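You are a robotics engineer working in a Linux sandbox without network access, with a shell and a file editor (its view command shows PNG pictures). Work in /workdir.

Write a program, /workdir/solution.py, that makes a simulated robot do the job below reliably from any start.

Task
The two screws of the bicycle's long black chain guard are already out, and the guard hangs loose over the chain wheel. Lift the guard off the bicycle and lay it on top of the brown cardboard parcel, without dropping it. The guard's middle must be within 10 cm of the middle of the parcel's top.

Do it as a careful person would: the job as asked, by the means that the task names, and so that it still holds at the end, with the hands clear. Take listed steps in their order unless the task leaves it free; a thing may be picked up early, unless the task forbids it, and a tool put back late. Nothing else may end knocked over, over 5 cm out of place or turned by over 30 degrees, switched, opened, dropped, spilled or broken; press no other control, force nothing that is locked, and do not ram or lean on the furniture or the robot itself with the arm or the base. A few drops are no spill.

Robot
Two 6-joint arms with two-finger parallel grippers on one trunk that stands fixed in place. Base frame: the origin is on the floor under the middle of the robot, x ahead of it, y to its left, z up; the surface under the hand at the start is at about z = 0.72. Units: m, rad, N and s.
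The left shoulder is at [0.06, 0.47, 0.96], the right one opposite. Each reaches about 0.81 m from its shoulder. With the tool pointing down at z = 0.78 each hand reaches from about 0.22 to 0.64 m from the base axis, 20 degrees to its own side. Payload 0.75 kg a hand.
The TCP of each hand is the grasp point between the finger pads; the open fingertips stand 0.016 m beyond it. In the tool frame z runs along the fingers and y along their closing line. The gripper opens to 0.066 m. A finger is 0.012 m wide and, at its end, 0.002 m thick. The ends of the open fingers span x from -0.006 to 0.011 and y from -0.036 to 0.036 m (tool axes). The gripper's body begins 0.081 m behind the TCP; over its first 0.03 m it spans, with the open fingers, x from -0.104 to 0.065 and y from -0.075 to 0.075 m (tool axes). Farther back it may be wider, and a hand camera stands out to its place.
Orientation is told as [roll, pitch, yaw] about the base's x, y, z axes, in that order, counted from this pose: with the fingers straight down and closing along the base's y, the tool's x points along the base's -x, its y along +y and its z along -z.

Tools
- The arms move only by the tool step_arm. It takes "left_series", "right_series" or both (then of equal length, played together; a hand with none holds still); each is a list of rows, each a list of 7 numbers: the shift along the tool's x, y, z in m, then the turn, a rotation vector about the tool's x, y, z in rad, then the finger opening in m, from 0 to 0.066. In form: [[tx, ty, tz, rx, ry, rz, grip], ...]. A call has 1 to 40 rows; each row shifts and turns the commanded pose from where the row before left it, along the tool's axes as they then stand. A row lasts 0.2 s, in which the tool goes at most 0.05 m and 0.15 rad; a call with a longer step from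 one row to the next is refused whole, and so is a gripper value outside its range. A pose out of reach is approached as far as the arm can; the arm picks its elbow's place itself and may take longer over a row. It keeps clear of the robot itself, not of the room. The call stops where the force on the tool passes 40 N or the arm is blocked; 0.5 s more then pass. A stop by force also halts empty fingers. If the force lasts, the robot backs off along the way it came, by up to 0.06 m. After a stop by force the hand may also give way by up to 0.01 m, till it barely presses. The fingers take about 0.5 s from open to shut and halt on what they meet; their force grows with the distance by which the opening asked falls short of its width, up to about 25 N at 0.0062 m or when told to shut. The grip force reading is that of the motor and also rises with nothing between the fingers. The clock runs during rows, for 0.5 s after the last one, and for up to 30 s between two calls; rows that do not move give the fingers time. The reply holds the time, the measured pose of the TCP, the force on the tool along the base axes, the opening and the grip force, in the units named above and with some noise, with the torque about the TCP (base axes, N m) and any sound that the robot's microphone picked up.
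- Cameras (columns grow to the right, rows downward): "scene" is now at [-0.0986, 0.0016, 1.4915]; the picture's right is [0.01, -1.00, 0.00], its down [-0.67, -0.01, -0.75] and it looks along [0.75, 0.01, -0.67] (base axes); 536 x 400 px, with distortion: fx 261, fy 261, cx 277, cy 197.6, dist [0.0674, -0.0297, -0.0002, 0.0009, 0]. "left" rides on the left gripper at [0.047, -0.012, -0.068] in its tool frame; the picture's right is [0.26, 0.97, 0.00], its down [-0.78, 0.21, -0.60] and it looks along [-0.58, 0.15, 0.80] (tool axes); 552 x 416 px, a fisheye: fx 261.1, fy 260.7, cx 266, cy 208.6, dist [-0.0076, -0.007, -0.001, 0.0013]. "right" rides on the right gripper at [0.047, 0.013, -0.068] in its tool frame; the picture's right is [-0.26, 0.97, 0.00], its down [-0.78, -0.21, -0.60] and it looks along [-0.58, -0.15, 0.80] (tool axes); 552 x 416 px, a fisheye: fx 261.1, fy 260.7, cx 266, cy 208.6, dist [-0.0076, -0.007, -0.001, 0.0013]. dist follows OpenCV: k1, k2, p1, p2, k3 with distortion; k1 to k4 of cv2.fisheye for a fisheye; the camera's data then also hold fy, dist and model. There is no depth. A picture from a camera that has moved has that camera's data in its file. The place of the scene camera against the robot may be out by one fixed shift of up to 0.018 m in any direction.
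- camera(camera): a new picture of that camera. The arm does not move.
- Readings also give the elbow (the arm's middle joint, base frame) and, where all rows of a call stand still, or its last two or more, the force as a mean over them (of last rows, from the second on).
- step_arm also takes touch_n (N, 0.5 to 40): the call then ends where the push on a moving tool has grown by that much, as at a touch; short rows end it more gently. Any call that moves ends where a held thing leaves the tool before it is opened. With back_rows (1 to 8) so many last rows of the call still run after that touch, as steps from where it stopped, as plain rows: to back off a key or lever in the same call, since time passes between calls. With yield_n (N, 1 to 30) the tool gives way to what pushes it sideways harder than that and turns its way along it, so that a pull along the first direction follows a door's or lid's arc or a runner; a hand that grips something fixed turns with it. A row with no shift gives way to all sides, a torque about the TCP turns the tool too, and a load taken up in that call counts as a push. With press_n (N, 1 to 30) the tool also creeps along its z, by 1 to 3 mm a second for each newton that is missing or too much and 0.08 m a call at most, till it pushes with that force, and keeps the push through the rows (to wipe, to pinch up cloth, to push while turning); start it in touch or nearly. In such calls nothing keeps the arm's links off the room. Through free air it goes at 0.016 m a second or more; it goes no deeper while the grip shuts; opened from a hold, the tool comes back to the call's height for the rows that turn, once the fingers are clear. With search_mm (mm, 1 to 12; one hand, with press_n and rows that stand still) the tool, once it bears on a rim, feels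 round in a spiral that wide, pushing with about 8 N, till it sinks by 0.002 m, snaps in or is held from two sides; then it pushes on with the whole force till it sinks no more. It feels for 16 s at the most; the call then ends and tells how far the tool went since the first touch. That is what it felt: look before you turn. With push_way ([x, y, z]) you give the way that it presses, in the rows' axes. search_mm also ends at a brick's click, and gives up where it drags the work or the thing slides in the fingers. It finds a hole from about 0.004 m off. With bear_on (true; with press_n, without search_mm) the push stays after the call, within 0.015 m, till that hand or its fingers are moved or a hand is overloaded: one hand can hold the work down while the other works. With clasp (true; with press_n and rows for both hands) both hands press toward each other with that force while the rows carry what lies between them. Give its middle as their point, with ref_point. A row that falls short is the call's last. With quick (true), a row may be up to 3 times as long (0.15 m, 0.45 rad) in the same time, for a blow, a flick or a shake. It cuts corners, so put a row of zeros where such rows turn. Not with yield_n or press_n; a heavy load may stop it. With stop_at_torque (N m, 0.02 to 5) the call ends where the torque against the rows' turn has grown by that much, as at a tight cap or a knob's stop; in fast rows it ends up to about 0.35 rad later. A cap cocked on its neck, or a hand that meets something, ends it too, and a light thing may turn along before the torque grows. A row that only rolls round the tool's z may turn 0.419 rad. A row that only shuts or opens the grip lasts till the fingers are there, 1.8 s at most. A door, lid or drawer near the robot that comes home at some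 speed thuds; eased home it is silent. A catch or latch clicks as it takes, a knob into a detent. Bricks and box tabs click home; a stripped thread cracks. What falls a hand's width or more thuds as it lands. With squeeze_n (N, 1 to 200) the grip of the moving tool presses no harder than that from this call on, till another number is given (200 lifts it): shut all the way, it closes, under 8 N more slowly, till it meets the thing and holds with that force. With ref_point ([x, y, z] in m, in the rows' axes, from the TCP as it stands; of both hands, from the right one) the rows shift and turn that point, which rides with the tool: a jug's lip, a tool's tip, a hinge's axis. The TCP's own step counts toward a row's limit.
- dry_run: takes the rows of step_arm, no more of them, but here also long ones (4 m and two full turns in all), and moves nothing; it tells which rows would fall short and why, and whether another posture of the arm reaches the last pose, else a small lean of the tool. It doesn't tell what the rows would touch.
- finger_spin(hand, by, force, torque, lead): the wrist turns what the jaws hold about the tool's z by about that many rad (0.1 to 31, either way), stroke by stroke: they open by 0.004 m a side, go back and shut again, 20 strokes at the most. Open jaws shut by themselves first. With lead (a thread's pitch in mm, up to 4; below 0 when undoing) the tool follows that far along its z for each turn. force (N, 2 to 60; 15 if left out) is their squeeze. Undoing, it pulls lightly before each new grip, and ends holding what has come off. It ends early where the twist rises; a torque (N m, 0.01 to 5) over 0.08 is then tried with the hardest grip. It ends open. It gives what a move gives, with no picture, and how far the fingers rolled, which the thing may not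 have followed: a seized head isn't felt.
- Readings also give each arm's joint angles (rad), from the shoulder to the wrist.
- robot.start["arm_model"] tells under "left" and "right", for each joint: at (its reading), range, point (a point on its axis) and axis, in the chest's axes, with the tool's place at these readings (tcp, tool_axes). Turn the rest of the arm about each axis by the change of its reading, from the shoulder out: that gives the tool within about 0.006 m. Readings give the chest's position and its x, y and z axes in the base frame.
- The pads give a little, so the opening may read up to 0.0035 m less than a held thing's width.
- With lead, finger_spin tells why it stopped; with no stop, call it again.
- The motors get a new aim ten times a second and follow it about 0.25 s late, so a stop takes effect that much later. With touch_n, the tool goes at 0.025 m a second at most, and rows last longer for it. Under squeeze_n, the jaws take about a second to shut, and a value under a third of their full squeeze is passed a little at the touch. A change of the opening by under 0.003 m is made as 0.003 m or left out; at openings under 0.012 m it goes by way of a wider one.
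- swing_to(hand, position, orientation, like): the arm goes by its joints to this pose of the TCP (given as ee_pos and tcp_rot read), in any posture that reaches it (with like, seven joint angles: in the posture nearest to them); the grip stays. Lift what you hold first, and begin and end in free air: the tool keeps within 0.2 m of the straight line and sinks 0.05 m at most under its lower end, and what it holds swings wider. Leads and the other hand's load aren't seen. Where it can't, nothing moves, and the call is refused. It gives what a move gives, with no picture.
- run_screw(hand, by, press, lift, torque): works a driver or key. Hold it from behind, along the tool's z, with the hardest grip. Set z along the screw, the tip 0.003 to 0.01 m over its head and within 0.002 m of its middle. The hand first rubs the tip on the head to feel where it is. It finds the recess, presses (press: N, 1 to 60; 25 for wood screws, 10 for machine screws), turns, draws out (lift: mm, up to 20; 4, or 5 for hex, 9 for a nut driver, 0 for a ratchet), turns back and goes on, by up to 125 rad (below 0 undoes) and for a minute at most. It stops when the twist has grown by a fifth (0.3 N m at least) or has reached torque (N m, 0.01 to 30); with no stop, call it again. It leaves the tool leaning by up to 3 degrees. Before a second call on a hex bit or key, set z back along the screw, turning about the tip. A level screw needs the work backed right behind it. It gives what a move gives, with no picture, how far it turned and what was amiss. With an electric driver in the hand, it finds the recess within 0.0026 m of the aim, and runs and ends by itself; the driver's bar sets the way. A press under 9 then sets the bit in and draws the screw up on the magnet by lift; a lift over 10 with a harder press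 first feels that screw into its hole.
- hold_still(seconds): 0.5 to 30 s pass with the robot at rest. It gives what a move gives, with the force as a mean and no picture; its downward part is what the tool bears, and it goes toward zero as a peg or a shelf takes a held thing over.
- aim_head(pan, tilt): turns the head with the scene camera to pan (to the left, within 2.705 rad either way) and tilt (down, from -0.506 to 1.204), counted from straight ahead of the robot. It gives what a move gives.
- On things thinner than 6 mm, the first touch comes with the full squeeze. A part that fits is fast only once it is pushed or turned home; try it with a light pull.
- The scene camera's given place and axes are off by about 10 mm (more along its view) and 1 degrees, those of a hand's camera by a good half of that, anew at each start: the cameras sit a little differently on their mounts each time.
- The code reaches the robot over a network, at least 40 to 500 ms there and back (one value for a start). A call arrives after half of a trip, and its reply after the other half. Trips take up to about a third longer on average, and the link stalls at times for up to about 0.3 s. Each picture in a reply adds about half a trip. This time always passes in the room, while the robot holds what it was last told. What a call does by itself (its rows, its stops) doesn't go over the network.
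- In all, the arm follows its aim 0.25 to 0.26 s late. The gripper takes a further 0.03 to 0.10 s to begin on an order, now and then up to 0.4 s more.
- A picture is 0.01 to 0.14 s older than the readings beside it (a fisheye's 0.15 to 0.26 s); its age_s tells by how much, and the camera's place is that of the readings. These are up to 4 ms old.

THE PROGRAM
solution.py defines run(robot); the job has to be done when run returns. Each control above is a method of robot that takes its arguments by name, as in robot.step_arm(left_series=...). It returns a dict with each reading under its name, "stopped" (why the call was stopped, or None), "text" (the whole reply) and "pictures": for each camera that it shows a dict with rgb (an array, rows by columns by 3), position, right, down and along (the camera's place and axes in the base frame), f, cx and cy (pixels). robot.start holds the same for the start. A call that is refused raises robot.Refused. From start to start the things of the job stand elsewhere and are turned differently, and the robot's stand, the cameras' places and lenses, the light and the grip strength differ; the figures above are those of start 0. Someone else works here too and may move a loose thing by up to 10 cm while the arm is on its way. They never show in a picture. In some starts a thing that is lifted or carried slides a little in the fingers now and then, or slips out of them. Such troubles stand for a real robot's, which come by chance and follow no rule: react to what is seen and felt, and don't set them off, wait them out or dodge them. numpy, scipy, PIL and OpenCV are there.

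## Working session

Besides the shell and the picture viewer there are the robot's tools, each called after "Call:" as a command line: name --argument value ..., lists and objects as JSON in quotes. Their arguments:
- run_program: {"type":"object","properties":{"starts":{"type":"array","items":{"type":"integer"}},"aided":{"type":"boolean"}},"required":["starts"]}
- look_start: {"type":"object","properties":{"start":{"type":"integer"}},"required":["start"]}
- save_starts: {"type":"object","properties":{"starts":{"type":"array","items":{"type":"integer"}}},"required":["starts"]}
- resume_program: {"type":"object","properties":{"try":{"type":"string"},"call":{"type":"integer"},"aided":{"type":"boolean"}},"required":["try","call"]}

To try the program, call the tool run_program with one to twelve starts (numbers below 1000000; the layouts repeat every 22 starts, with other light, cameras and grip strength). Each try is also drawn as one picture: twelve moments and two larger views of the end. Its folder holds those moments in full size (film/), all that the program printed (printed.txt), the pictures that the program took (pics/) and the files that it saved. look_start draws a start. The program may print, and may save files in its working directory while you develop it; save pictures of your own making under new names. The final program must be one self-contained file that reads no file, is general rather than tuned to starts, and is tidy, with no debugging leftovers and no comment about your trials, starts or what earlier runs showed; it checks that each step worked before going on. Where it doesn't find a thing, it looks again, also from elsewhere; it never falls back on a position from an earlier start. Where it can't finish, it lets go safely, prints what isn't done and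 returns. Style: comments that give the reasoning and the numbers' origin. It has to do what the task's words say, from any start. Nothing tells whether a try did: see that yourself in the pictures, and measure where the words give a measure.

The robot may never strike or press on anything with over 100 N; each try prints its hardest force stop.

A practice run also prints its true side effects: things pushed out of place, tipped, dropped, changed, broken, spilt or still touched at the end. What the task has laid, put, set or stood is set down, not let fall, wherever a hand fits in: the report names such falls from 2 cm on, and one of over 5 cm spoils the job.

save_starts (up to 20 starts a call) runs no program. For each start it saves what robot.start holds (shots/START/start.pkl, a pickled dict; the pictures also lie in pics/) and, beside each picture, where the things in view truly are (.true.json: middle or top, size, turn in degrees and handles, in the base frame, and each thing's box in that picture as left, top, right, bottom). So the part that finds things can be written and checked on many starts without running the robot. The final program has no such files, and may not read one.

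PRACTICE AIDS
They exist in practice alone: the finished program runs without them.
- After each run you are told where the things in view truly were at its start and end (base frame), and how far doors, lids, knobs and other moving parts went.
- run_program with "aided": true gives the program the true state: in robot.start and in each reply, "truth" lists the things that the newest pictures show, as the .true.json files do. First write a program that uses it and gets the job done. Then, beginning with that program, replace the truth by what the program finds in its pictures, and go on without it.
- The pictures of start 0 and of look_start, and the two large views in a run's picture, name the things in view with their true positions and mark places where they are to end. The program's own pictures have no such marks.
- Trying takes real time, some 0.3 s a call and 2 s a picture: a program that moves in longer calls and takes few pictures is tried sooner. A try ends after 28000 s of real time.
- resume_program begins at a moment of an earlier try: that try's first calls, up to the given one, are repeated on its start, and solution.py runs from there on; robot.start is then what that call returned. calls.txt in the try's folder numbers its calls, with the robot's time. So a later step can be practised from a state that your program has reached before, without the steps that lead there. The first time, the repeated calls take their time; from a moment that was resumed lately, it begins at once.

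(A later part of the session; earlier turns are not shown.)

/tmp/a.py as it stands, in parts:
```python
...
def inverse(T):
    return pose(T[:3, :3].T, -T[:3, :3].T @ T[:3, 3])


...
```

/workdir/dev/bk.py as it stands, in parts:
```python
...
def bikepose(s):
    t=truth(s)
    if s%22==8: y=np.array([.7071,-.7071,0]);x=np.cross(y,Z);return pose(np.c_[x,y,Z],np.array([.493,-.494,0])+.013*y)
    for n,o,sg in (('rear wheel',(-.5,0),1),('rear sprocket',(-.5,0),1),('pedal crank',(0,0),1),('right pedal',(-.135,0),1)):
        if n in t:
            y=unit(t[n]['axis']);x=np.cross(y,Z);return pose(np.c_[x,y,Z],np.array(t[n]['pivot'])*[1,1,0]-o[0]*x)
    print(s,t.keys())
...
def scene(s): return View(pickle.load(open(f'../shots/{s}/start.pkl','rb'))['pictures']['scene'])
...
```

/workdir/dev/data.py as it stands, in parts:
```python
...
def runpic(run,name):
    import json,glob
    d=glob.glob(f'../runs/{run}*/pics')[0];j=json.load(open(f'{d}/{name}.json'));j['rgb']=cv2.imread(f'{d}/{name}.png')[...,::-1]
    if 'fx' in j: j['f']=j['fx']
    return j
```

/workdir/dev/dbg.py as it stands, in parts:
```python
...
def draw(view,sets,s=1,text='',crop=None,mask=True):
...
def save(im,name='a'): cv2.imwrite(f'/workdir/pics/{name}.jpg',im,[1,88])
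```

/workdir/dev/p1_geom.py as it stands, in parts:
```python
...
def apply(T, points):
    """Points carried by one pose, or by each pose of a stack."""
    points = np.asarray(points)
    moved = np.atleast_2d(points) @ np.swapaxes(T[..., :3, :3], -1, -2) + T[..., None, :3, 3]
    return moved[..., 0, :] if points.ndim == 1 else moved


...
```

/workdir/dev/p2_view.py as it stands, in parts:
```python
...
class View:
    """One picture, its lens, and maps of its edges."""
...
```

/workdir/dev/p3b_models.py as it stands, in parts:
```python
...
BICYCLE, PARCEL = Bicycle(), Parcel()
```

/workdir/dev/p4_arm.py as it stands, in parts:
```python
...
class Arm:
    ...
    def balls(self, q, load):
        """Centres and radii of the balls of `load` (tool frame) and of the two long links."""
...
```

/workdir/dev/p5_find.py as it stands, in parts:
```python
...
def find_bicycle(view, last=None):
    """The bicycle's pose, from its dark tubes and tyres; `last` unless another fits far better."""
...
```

Call:
run_program --starts '[293,316,290,360]'

```text
start 293: the program ran to its end; ended at 173 s after 84 calls; force stops 27, the hardest at 46 N; side effects: bike stand is still touched; picture: runs/042_start293/film.png
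truly, at the start (base frame, m): chain guard middle [0.624, 0.162, 1.022], turned -47.0 degrees; parcel middle [0.685, -0.166, 0.795], turned -137.0 degrees; bicycle stand middle [0.411, 0.453, 0.887], turned to -0.0 degrees (shut 0.0, open 72.0); brown rag middle [0.467, 0.345, 0.735], its own corners [[0.486, 0.395, 0.721], [0.418, 0.438, 0.72], [0.439, 0.34, 0.721], [0.545, 0.351, 0.722]], 25% lying open; short screw middle [0.585, 0.376, 0.724], turned -15.0 degrees; stand catch middle [0.317, 0.432, 1.092], turned to -0.0 degrees (shut 0.0, open 90.0); pliers handle middle [0.637, 0.335, 0.729], turned to -0.0 degrees (shut -13.0, open 22.0); combination pliers middle [0.651, 0.36, 0.728], turned -45.0 degrees; rear sprocket middle [0.366, 0.433, 1.112], turned to -2.3 degrees (shut 0.0, open 360.0); rear wheel middle [0.399, 0.466, 1.112], turned to 0.0 degrees (shut 0.0, open 360.0); right pedal middle [0.552, 0.102, 0.942], turned to 0.0 degrees (shut 0.0, open 360.0)
truly, at the end (base frame, m): chain guard middle [0.651, 0.131, 0.851], turned -77.0 degrees; parcel middle [0.685, -0.166, 0.795], turned -137.0 degrees; bicycle stand middle [0.429, 0.433, 0.887], turned to -0.0 degrees (shut 0.0, open 72.0); brown rag middle [0.475, 0.329, 0.734], its own corners [[0.489, 0.385, 0.721], [0.423, 0.413, 0.727], [0.446, 0.317, 0.72], [0.547, 0.339, 0.721]], 25% lying open; stand catch middle [0.335, 0.415, 1.092], turned to -0.0 degrees (shut 0.0, open 90.0); rear sprocket middle [0.384, 0.414, 1.112], turned to -120.4 degrees (shut 0.0, open 360.0); rear wheel middle [0.418, 0.446, 1.112], turned to -0.5 degrees (shut 0.0, open 360.0); pliers handle middle [0.637, 0.341, 0.729], turned to -5.9 degrees (shut -13.0, open 22.0); combination pliers middle [0.651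, 0.361, 0.728], turned -46.0 degrees
truly, parts that move: bicycle stand turns from 0 (shut) to 72 (open) degrees: -0 at the start, -0 to -0 on the way, -0 at the end; stand catch turns from 0 (shut) to 90 (open) degrees: -0 at the start, -0 to -0 on the way, -0 at the end; pliers handle turns from -13 (shut) to 22 (open) degrees: -0 at the start, -5.9 to -0 on the way, -5.9 at the end; rear sprocket turns from 0 (shut) to 360 (open) degrees: -2.3 at the start, -120.4 to -2.3 on the way, -120.4 at the end; rear wheel turns from 0 (shut) to 360 (open) degrees: 0 at the start, -0.5 to 0 on the way, -0.5 at the end; right pedal turns from 0 (shut) to 360 (open) degrees: 0 at the start, 0 to 0 on the way, 0 at the end; rear guard bracket turns from 0 (shut) to 0 (open) degrees: -0 at the start, -0 to -0 on the way, -0 at the end; rear brake stirrup slides from 0 (shut) to 4 (open) mm: -0 at the start, -0 to -0 on the way, -0 at the end
Setback: the arm stopped: stopped in row 7 (left hand): the force on the tool passed its limit at 40 N (the readings are from after the stop); the commanded pose is now the measured one
Setback: the bicycle has been moved
Setback: the guard did not come free
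Setback: the arm stopped: stopped in row 13 (left hand): the arm was blocked (hand on something outside); the commanded pose is now the measured one
Setback: the arm stopped: stopped in row 10 (left hand): the arm was blocked (hand on something outside); the commanded pose is now the measured one
Setback: the arm stopped: stopped in row 10 (left hand): the arm was blocked (hand on something outside); the commanded pose is now the measured one
A hand stays where it is: the arm stopped: stopped in row 8 (left hand): the force on the tool passed its limit at 40 N (the readings are from after the stop); the commanded pose is now the measured one
Not done: the guard was not seen lying on the parcel.

start 316: the program ran to its end; ended at 99 s after 44 calls; force stops 0; side effects: none; picture: runs/042_start316/film.png
truly, at the start (base frame, m): chain guard middle [0.452, -0.411, 0.905], turned -146.0 degrees; parcel middle [0.578, -0.226, 0.795], turned -111.0 degrees; front guard bracket middle [0.395, -0.534, 1.087], turned to -0.0 degrees (shut 0.0, open 0.0); long brake rod middle [0.357, -0.616, 1.269], slid to -0.0 (shut -0.001, open 0.005); pedal crank middle [0.493, -0.494, 1.058], turned to -54.6 degrees (shut 0.0, open 360.0); right pedal middle [0.387, -0.407, 0.88], turned to 56.1 degrees (shut 0.0, open 360.0); rear brake stirrup middle [0.603, -0.399, 1.053], slid to -0.0 (shut 0.0, open 0.004); left pedal middle [0.617, -0.599, 1.236], turned to 0.4 degrees (shut 0.0, open 360.0); upper bell crank middle [0.259, -0.715, 1.423], turned to -0.0 degrees (shut -3.0, open 15.0); rear guard bracket middle [0.628, -0.289, 1.11], turned to -0.0 degrees (shut 0.0, open 0.0); front brake stirrup middle [0.171, -0.8, 1.406], slid to -0.0 (shut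 0.0, open 0.004); bicycle middle [0.663, -0.343, 1.34], turned -135.0 degrees
truly, at the end (base frame, m): chain guard middle [0.56, -0.199, 0.885], turned -129.0 degrees; parcel middle [0.578, -0.226, 0.795], turned -111.0 degrees; front guard bracket middle [0.395, -0.534, 1.087], turned to -0.0 degrees (shut 0.0, open 0.0); long brake rod middle [0.357, -0.616, 1.269], slid to -0.0 (shut -0.001, open 0.005); pedal crank middle [0.493, -0.494, 1.058], turned to -54.2 degrees (shut 0.0, open 360.0); right pedal middle [0.388, -0.407, 0.881], turned to 11.8 degrees (shut 0.0, open 360.0); rear brake stirrup middle [0.603, -0.399, 1.053], slid to -0.0 (shut 0.0, open 0.004); left pedal middle [0.617, -0.6, 1.236], turned to 0.4 degrees (shut 0.0, open 360.0); rear guard bracket middle [0.628, -0.289, 1.11], turned to -0.0 degrees (shut 0.0, open 0.0); bicycle middle [0.663, -0.343, 1.34], turned -135.0 degrees
truly, parts that move: front guard bracket turns from 0 (shut) to 0 (open) degrees: -0 at the start, -0 to -0 on the way, -0 at the end; long brake rod slides from -1 (shut) to 5 (open) mm: -0 at the start, -0 to -0 on the way, -0 at the end; pedal crank turns from 0 (shut) to 360 (open) degrees: -54.6 at the start, -54.6 to -54.2 on the way, -54.2 at the end; right pedal turns from 0 (shut) to 360 (open) degrees: 56.1 at the start, 11.8 to 57 on the way, 11.8 at the end; rear brake stirrup slides from 0 (shut) to 4 (open) mm: -0 at the start, -0 to -0 on the way, -0 at the end; left pedal turns from 0 (shut) to 360 (open) degrees: 0.4 at the start, 0.4 to 0.4 on the way, 0.4 at the end; upper bell crank turns from -3 (shut) to 15 (open) degrees: -0 at the start, -0 to -0 on the way, -0 at the end; rear guard bracket turns from 0 (shut) to 0 (open) degrees: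 -0 at the start, -0 to -0 on the way, -0 at the end
The guard lies on the parcel.

start 290: the program ran to its end; ended at 224 s after 123 calls; force stops 0; side effects: none; picture: runs/042_start290/film.png
truly, at the start (base frame, m): chain guard middle [0.605, 0.123, 1.022], turned -92.0 degrees; parcel middle [0.456, -0.118, 0.795], turned 30.0 degrees; stand catch middle [0.58, 0.531, 1.092], turned to -0.0 degrees (shut 0.0, open 90.0); rear sprocket middle [0.615, 0.497, 1.112], turned to -2.3 degrees (shut 0.0, open 360.0); rear wheel middle [0.662, 0.497, 1.112], turned to 0.0 degrees (shut 0.0, open 360.0); front wheel middle [0.622, -0.621, 1.063], turned to -0.6 degrees (shut 0.0, open 360.0); rear guard bracket middle [0.599, 0.237, 1.11], turned to 0.0 degrees (shut 0.0, open 0.0); front brake stirrup middle [0.639, -0.448, 1.407], slid to -0.0 (shut 0.0, open 0.004)
truly, at the end (base frame, m): chain guard middle [0.498, -0.126, 0.885], turned 138.0 degrees; parcel middle [0.456, -0.118, 0.795], turned 30.0 degrees; stand catch middle [0.58, 0.531, 1.092], turned to -0.0 degrees (shut 0.0, open 90.0); rear sprocket middle [0.615, 0.497, 1.113], turned to -5.0 degrees (shut 0.0, open 360.0); front wheel middle [0.622, -0.621, 1.062], turned to -0.6 degrees (shut 0.0, open 360.0); rear wheel middle [0.662, 0.497, 1.112], turned to 0.0 degrees (shut 0.0, open 360.0); rear guard bracket middle [0.599, 0.237, 1.11], turned to -0.0 degrees (shut 0.0, open 0.0); front brake stirrup middle [0.639, -0.448, 1.406], slid to -0.0 (shut 0.0, open 0.004); rear guard screw middle [0.4, -0.5, 0.727], turned -90.0 degrees
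truly, parts that move: stand catch turns from 0 (shut) to 90 (open) degrees: -0 at the start, -0 to -0 on the way, -0 at the end; rear sprocket turns from 0 (shut) to 360 (open) degrees: -2.3 at the start, -5 to -2.3 on the way, -5 at the end; rear wheel turns from 0 (shut) to 360 (open) degrees: 0 at the start, 0 to 0 on the way, 0 at the end; front wheel turns from 0 (shut) to 360 (open) degrees: -0.6 at the start, -0.6 to -0.6 on the way, -0.6 at the end; rear guard bracket turns from 0 (shut) to 0 (open) degrees: 0 at the start, 0 to 0 on the way, -0 at the end; front brake stirrup slides from 0 (shut) to 4 (open) mm: -0 at the start, -0 to -0 on the way, -0 at the end; right pedal turns from 0 (shut) to 360 (open) degrees: 0 at the start, 0 to 0 on the way, 0 at the end; rear brake stirrup slides from 0 (shut) to 4 (open) mm: -0 at the start, -0 to -0 on the way, -0 at the end
Setback: the guard is not where the hand expected it
Setback: the guard is not where the hand expected it
The guard lies on the parcel.

start 360: the program ran to its end; ended at 95 s after 48 calls; force stops 0; side effects: none; picture: runs/042_start360/film.png
truly, at the start (base frame, m): chain guard middle [0.452, -0.411, 0.905], turned -146.0 degrees; parcel middle [0.578, -0.226, 0.795], turned -111.0 degrees; front guard bracket middle [0.395, -0.534, 1.087], turned to -0.0 degrees (shut 0.0, open 0.0); long brake rod middle [0.357, -0.616, 1.269], slid to -0.0 (shut -0.001, open 0.005); pedal crank middle [0.493, -0.494, 1.058], turned to -54.6 degrees (shut 0.0, open 360.0); right pedal middle [0.387, -0.407, 0.88], turned to 56.1 degrees (shut 0.0, open 360.0); rear brake stirrup middle [0.603, -0.399, 1.053], slid to -0.0 (shut 0.0, open 0.004); left pedal middle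 [0.617, -0.599, 1.236], turned to 0.4 degrees (shut 0.0, open 360.0); upper bell crank middle [0.259, -0.715, 1.423], turned to -0.0 degrees (shut -3.0, open 15.0); rear guard bracket middle [0.628, -0.289, 1.11], turned to -0.0 degrees (shut 0.0, open 0.0); front brake stirrup middle [0.171, -0.8, 1.406], slid to -0.0 (shut 0.0, open 0.004); bicycle middle [0.663, -0.343, 1.34], turned -135.0 degrees
truly, at the end (base frame, m): chain guard middle [0.551, -0.233, 0.885], turned -64.0 degrees; parcel middle [0.578, -0.226, 0.795], turned -111.0 degrees; front guard bracket middle [0.395, -0.534, 1.087], turned to -0.0 degrees (shut 0.0, open 0.0); long brake rod middle [0.357, -0.616, 1.269], slid to -0.0 (shut -0.001, open 0.005); pedal crank middle [0.493, -0.494, 1.058], turned to -54.7 degrees (shut 0.0, open 360.0); right pedal middle [0.387, -0.408, 0.881], turned to 56.3 degrees (shut 0.0, open 360.0); rear brake stirrup middle [0.603, -0.399, 1.053], slid to -0.0 (shut 0.0, open 0.004); left pedal middle [0.618, -0.599, 1.236], turned to 0.4 degrees (shut 0.0, open 360.0); upper bell crank middle [0.259, -0.715, 1.423], turned to -0.0 degrees (shut -3.0, open 15.0); rear guard bracket middle [0.628, -0.289, 1.11], turned to -0.0 degrees (shut 0.0, open 0.0); bicycle middle [0.663, -0.343, 1.34], turned -135.0 degrees
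truly, parts that move: front guard bracket turns from 0 (shut) to 0 (open) degrees: -0 at the start, -0 to -0 on the way, -0 at the end; long brake rod slides from -1 (shut) to 5 (open) mm: -0 at the start, -0 to -0 on the way, -0 at the end; pedal crank turns from 0 (shut) to 360 (open) degrees: -54.6 at the start, -54.7 to -54.6 on the way, -54.7 at the end; right pedal turns from 0 (shut) to 360 (open) degrees: 56.1 at the start, 56.1 to 56.4 on the way, 56.3 at the end; rear brake stirrup slides from 0 (shut) to 4 (open) mm: -0 at the start, -0 to -0 on the way, -0 at the end; left pedal turns from 0 (shut) to 360 (open) degrees: 0.4 at the start, 0.4 to 0.4 on the way, 0.4 at the end; upper bell crank turns from -3 (shut) to 15 (open) degrees: -0 at the start, -0 to -0 on the way, -0 at the end; rear guard bracket turns from 0 (shut) to 0 (open) degrees: -0 at the start, -0 to -0 on the way, -0 at the end
The guard lies on the parcel.
```

```bash
cd /workdir/dev; cut -c1-110 ../runs/042_start293/dbg.txt | head -32; cut -c1-110 ../runs/042_start290/dbg.txt | grep -B7 SETB; cat > v7.py <<'EOF'
from mock import *
B=bikepose(7);ims=[]
for s in (7,29):
  v=scene(s);Bf=find_bicycle(v);print(s,apply(inverse(B)@Bf,[[-.5,0,1.11],[0,0,1.058]])-[[-.5,0,1.11],[0,0,1.058]])
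v=View(runpic('042_start293','000_scene'));Bf=find_bicycle(v);print(apply(inverse(B)@Bf,[[-.5,0,1.11],[0,0,1.058]])-[[-.5,0,1.11],[0,0,1.058]])
ims.append(draw(v,[(BICYCLE.balls(Bf,3.86)[::2,:3],(0,255,0))],s=2.5,crop=((130,170),260,260),mask=False))
v=View(runpic('042_start293','000_left'))
ims.append(draw(v,[(BICYCLE.balls(B,3.86)[:,:3],(0,255,0))],s=1.56,mask=False))
save(np.hstack([ims[0][:649],ims[1][:649]]))
EOF
python3 v7.py
```

```text
[0] survey [ 618  172 1031] [ 683 -159] s2.00 z-0.29 cr221
pick left E 49 [4.7 5.1 5.9 7.3]
SETBACK the arm stopped: stopped in row 7 (left hand): the force on the tool passed its limit at 40 N (the rea
[1] survey [ 616  158 1029] [ 681 -161] s2.00 z-0.30 cr221
pick left E 50 [5.  5.3]
SETBACK the bicycle has been moved
[2] survey [ 622  139 1031] [ 682 -160] s2.00 z-0.29 cr221
pick left E 50 [5.9 7.2 7.8]
[3] see 0.86 -9,117,125
[4] see 0.82 -7,91,100
[5] see 0.77 15,83,25
[6] see 0.73 33,61,13
 [  1   2 -12] [0 1 0] w41
 [-4 -8 -5] [ 0  1 -1] w35
 [-6 -9 -9] [ 2  1 -2] w34
 stopped in row 6 (left hand): the force on the tool passed i[ -7  -7 -23] [ 3  2 -1] w34
 stopped in row 5 (left hand): the force on the tool passed i[-12  -4 -22] [ 4  2 -2] w34
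 stopped in row 5 (left hand): the force on the tool passed i[-18  -3 -22] [ 6  3 -2] w33
 stopped in row 7 (left hand): the force on the tool passed i[ 17  29 -24] [ 7  3 -1] w32
SETBACK the guard did not come free
SETBACK the arm stopped: stopped in row 13 (left hand): the arm was blocked (hand on something outside); the c
SETBACK the arm stopped: stopped in row 10 (left hand): the arm was blocked (hand on something outside); the c
SETBACK the arm stopped: stopped in row 10 (left hand): the arm was blocked (hand on something outside); the c
cost 5.0
meet 2.1 3 [[0.9, -0.13, 0.41], [0.12, 0.99, 0.05], [-0.41, 0.0, 0.91], [0.37, -0.12, 1.2]]
[7] hold 0.73 42,68,4 z24,-96,11
[8] see 0.55 33,-125,49
[9] see 0.52 40,-144,52
[10] see 0.54 39,-145,53
[11] see 0.52 39,-144,52
SETBACK the guard is not where the hand expected it
--
cost 6.7
meet 1.6 3 [[0.9, -0.13, 0.41], [0.12, 0.99, 0.05], [-0.41, 0.0, 0.91], [0.37, -0.12, 1.2]]
[14] hold 0.69 42,68,4 z23,-97,11
[15] see 0.58 43,-124,51
[16] see 0.58 43,-147,55
[17] see 0.56 48,-146,52
[18] see 0.56 48,-145,53
SETBACK the guard is not where the hand expected it
7 [[-0.00895597 -0.00559373  0.        ]
 [-0.00896797 -0.00212946  0.        ]]
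29 [[ 0.00933645 -0.01448419  0.        ]
 [ 0.00933045 -0.01203561  0.        ]]
[[-0.01726402  0.00061488  0.        ]
 [-0.01727445 -0.00261487  0.        ]]
```

View /workdir/pics/a.jpg

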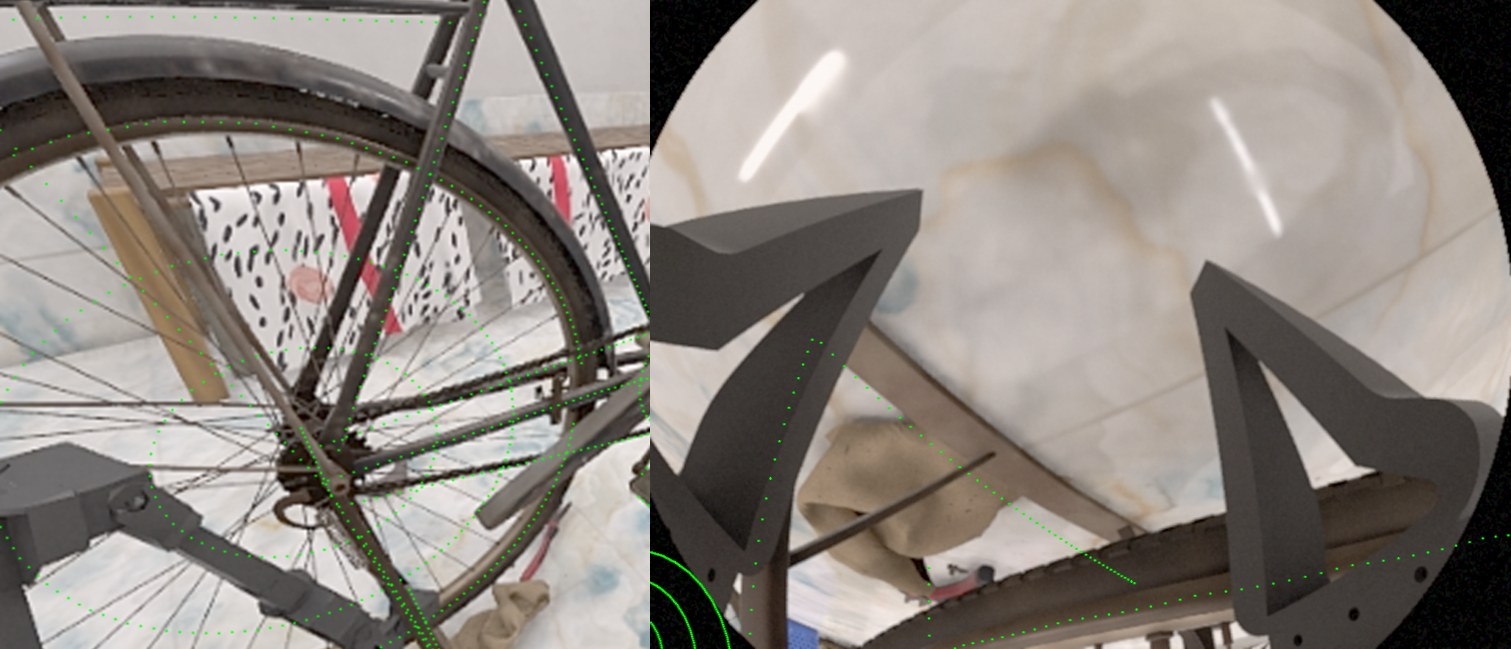

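```bash
cd /workdir/dev; wc -l p*.py dbgrun.py; ls ../runs | tail -8; cat p4_arm.py
```

```text
   82 p1_geom.py
  225 p2_view.py
  124 p3_models.py
  110 p3b_models.py
  166 p4_arm.py
  152 p5_find.py
  126 p6_hand.py
  176 p7_plan.py
  387 p8_job.py
   38 dbgrun.py
 1586 total
040_start303
040_start316
040_start338
041_start290
042_start290
042_start293
042_start316
042_start360


# ---------------------------------------------------------------- arms

class Arm:
    """Kinematics and bulk of one arm.

    Lengths and limits are those of robot.start["arm_model"], the limits less about 0.1 rad.
    The wrist stays bent its first way, by 0.2 rad or more: a straight one cannot follow rows.
    """

    UPPER, FORE, HAND = np.array([0.0596, 0, 0.3]), 0.3, 0.2
    LOW = np.array([-2.6, -1.7, 0.45, -2.95, 0.2, -2.95])
    HIGH = np.array([2.6, 1.18, 3.0, 2.95, 2.12, 2.95])
    LEVERS = np.array([5, 5, 4, 2, 2, 2])       # about how far a rad moves the load (dm)
    STRETCHED = 1.35                # with less at the elbow, friction tends to stop the arm
    # Rail, motor, wrist and the two cameras: (x, y, z, radius) in the tool frame.
    BODY = np.array([[0, y, -0.09, 0.023] for y in (-0.056, -0.028, 0, 0.028, 0.056)]
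                    + [[0, 0, -0.12, 0.04], [0, 0, -0.16, 0.04], [0, 0, -0.2, 0.045],
                       [-0.05, 0, -0.105, 0.028], [-0.085, 0, -0.12, 0.034], [0.05, 0, -0.077, 0.022]])
    FINGER = np.array([[0.004, 0.002, 0.012, 0.005], [0.002, 0.006, -0.001, 0.008],
                       [0, 0.01, -0.016, 0.012], [0, 0.015, -0.036, 0.017], [0, 0.017, -0.06, 0.02]])

    def __init__(self, side):
        self.sign = -1 if side == "left" else 1
        self.shoulder = np.array([0.06, -0.47 * self.sign, 0.96])

    def links(self, q):
        """Tool pose and elbow at one set of joint angles, or at a stack."""
        q = np.moveaxis(np.asarray(q), -1, 0)
        R = about(self.sign * Z, q[0]) @ about(Y, q[1])
        elbow = self.shoulder + R @ self.UPPER
        R = R @ about(Y, q[2])
        wrist = elbow + self.FORE * R[..., 2]
        R = R @ about(self.sign * Z, q[3]) @ about(Y, q[4]) @ about(self.sign * Z, q[5])
        return pose(R, wrist + self.HAND * R[..., 2]), elbow

    def solve(self, T):
        """Joint angles for one tool pose or a stack; NaN where it is out of reach."""
        upper, lean = np.linalg.norm(self.UPPER), np.arctan2(self.UPPER[0], self.UPPER[2])
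        x, y, z = np.moveaxis(T[..., :3, 3] - self.HAND * T[..., :3, 2] - self.shoulder, -1, 0)
        fold = (x * x + y * y + z * z - upper ** 2 - self.FORE ** 2) / (2 * upper * self.FORE)
        fold, waist = np.arccos(np.clip(fold, -1, 1)), np.arctan2(y, x)
        rise = (np.arctan2(np.hypot(x, y), z)
                - np.arctan2(self.FORE * np.sin(fold), upper + self.FORE * np.cos(fold)))
        W = np.swapaxes(about(Z, waist) @ about(Y, rise + fold), -1, -2) @ T[..., :3, :3]
        q = np.stack([self.sign * waist, rise - lean, fold + lean,
                      self.sign * np.arctan2(W[..., 1, 2], W[..., 0, 2]),
                      np.arccos(np.clip(W[..., 2, 2], -1, 1)),
                      self.sign * np.arctan2(W[..., 2, 1], -W[..., 2, 0])], -1)
        return np.where(((q > self.LOW) & (q < self.HIGH)).all(-1, keepdims=True), q, np.nan)

    def strain(self, q):
        """A cost for a stretched arm, and for joints with no room left for corrections."""
        left = np.minimum(q - self.LOW, self.HIGH - q) / [0.2, 0.2, 0.3, 0.3, 0.35, 0.3]
        stretch = np.maximum(self.STRETCHED - q[..., 2], 0) / 0.6
        return np.nan_to_num((np.clip(1 - left, 0, 1) ** 2).sum(-1) + stretch ** 2, nan=np.inf)

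    def gripper(self, opening):
        """Balls (x, y, z, radius) that cover the hand, in the tool frame."""
        finger = self.FINGER + [0, opening / 2, 0, 0]
        return np.vstack([finger, finger * [1, -1, 1, 1], self.BODY])

    def balls(self, q, load):
        """Centres and radii of the balls of `load` (tool frame) and of the two long links."""
        T, elbow = self.links(q)
        wrist = T[..., :3, 3] - self.HAND * T[..., :3, 2]
        share = np.linspace(0, 1, 8)[1:, None]
        fore = wrist[..., None, :] + share * (elbow - wrist)[..., None, :]
        upper = elbow[..., None, :] + share[:5] * (self.shoulder - elbow)[..., None, :]
        return (np.concatenate([apply(T, load[:, :3]), fore, upper], -2),
                np.r_[load[:, 3], np.full(12, 0.042)])


def box_gap(points, T, half):
    """Signed distance of points from a box about the pose T."""
    out = np.abs((points - T[:3, 3]) @ T[:3, :3]) - half
    return np.linalg.norm(np.maximum(out, 0), axis=-1) + np.minimum(out.max(-1), 0)


class Room:
    """What an arm has to keep clear of: balls, boxes and the counter."""

    # The robot's own shoulder plate, and its neck with the head.
    TRUNK = [(pose(position=[-0.03, 0, 0.8]), np.array([0.18, 0.56, 0.095])),
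             (pose(position=[-0.14, 0, 1.25]), np.array([0.08, 0.08, 0.33]))]

    def __init__(self, balls, boxes=()):
        self.radii, self.tree = balls[:, 3], cKDTree(balls[:, :3])
        self.boxes = self.TRUNK + list(boxes)

    def gap(self, points):
        far, index = self.tree.query(points, distance_upper_bound=0.17)
        gap = np.minimum(far - np.append(self.radii, 0)[index], points[..., 2] - TABLE)
        return np.minimum.reduce([gap] + [box_gap(points, *box) for box in self.boxes])

    def clearance(self, arm, q, load):
        """The least gap of the arm and its load to the room, for a stack of joint angles."""
        gap, reached = np.full(q.shape[:-1], -np.inf), ~np.isnan(q[..., 0])
        if reached.any():
            centres, radii = arm.balls(q[reached], load)
            # What the hand holds must also keep off the arm's own links.
            own = np.linalg.norm(centres[:, :-12, None] - centres[:, None, -10:], axis=-1).min(-1)
            # And over the shoulder the first joint would have to spin to follow the tool.
            wrist = np.linalg.norm((centres[:, -12] - arm.shoulder)[:, :2], axis=-1)
            gap[reached] = np.minimum.reduce([(self.gap(centres) - radii).min(-1),
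                                              (own - radii[:-12] - 0.02).min(-1), wrist - 0.06])
        return gap


def between(a, b, step=0.03):
    """Joint angles from a to b, both included, at most `step` rad apart."""
    return np.linspace(a, b, int(np.abs(b - a).max() / step) + 2)


def find_way(arm, room, load, start, goal, margin):
    """A joint path that keeps `margin` from the room, or None (RRT-connect).

    Near an end that is itself closer than that, the path only has to draw away from things as
    it leaves the end.
    """
    ends, chance = np.array([start, goal]), np.random.default_rng(0)
    low, high = np.minimum(arm.LOW, ends.min(0)), np.maximum(arm.HIGH, ends.max(0))
    tools, tight = arm.links(ends)[0][:, :3, 3], room.clearance(arm, ends, load)

    def spare(q):
        away = np.linalg.norm(arm.links(q)[0][:, None, :3, 3] - tools, axis=-1)
        return room.clearance(arm, q, load) - np.minimum(margin, (tight - 0.003 + 0.2 * away).min(1))

    def grow(tree, aim):
        """Adds a branch towards the aim; a tree is a list of paths from its root."""
        near = min(tree, key=lambda path: np.abs(path[-1] - aim) @ Arm.LEVERS)
        line = between(near[-1], aim)
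        reached = np.append(spare(line) >= 0, False).argmin()
        if reached < 2:
            return None
        tree.append(near + [line[reached - 1 if reached == len(line) else reached // 2]])
        return tree[-1]

    def straightened(corners):
        """The path pulled straight, a stretch and a few joints at a time."""
        path = np.vstack([between(a, b) for a, b in zip(corners, corners[1:])])
        for _ in range(120):
            i, j = np.sort(np.clip(chance.integers(-10, len(path) + 10, 2), 0, len(path) - 1))
            stretch = np.where(chance.random(6) < 0.5, np.linspace(path[i], path[j], j - i + 1), path[i:j + 1])
            if spare(stretch[::2]).min() >= 0:
                path[i:j + 1] = stretch
        return path

    if spare(between(start, goal)).min() >= 0:
        return between(start, goal)
    trees, found = ([[start]], [[goal]]), []
    for attempt in range(800):
        side = attempt % 2
        # Aims lie between the ends, or round an outlying twig: that gets out of narrow places.
        twigs = np.array([path[-1] for path in trees[side]])
        outlying = twigs[(np.abs(twigs - twigs.mean(0)).sum(1) * chance.random(len(twigs))).argmax()]
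        middle = outlying if attempt % 6 < 4 else start + chance.random() * (goal - start)
        aims = np.clip(middle + chance.normal(size=(12, 6)) * chance.uniform(0.2, 2) / Arm.LEVERS, low, high)
        one = grow(trees[side], aims[spare(aims).argmax()])
        other = one and grow(trees[1 - side], one[-1])
        if other and np.allclose(one[-1], other[-1]):
            found.append((one + other[-2::-1])[::1 - 2 * side])
            if len(found) == 5:
                break
    return straightened(min(found, key=lambda way: np.abs(np.diff(way, axis=0)).sum())) if found else None
```

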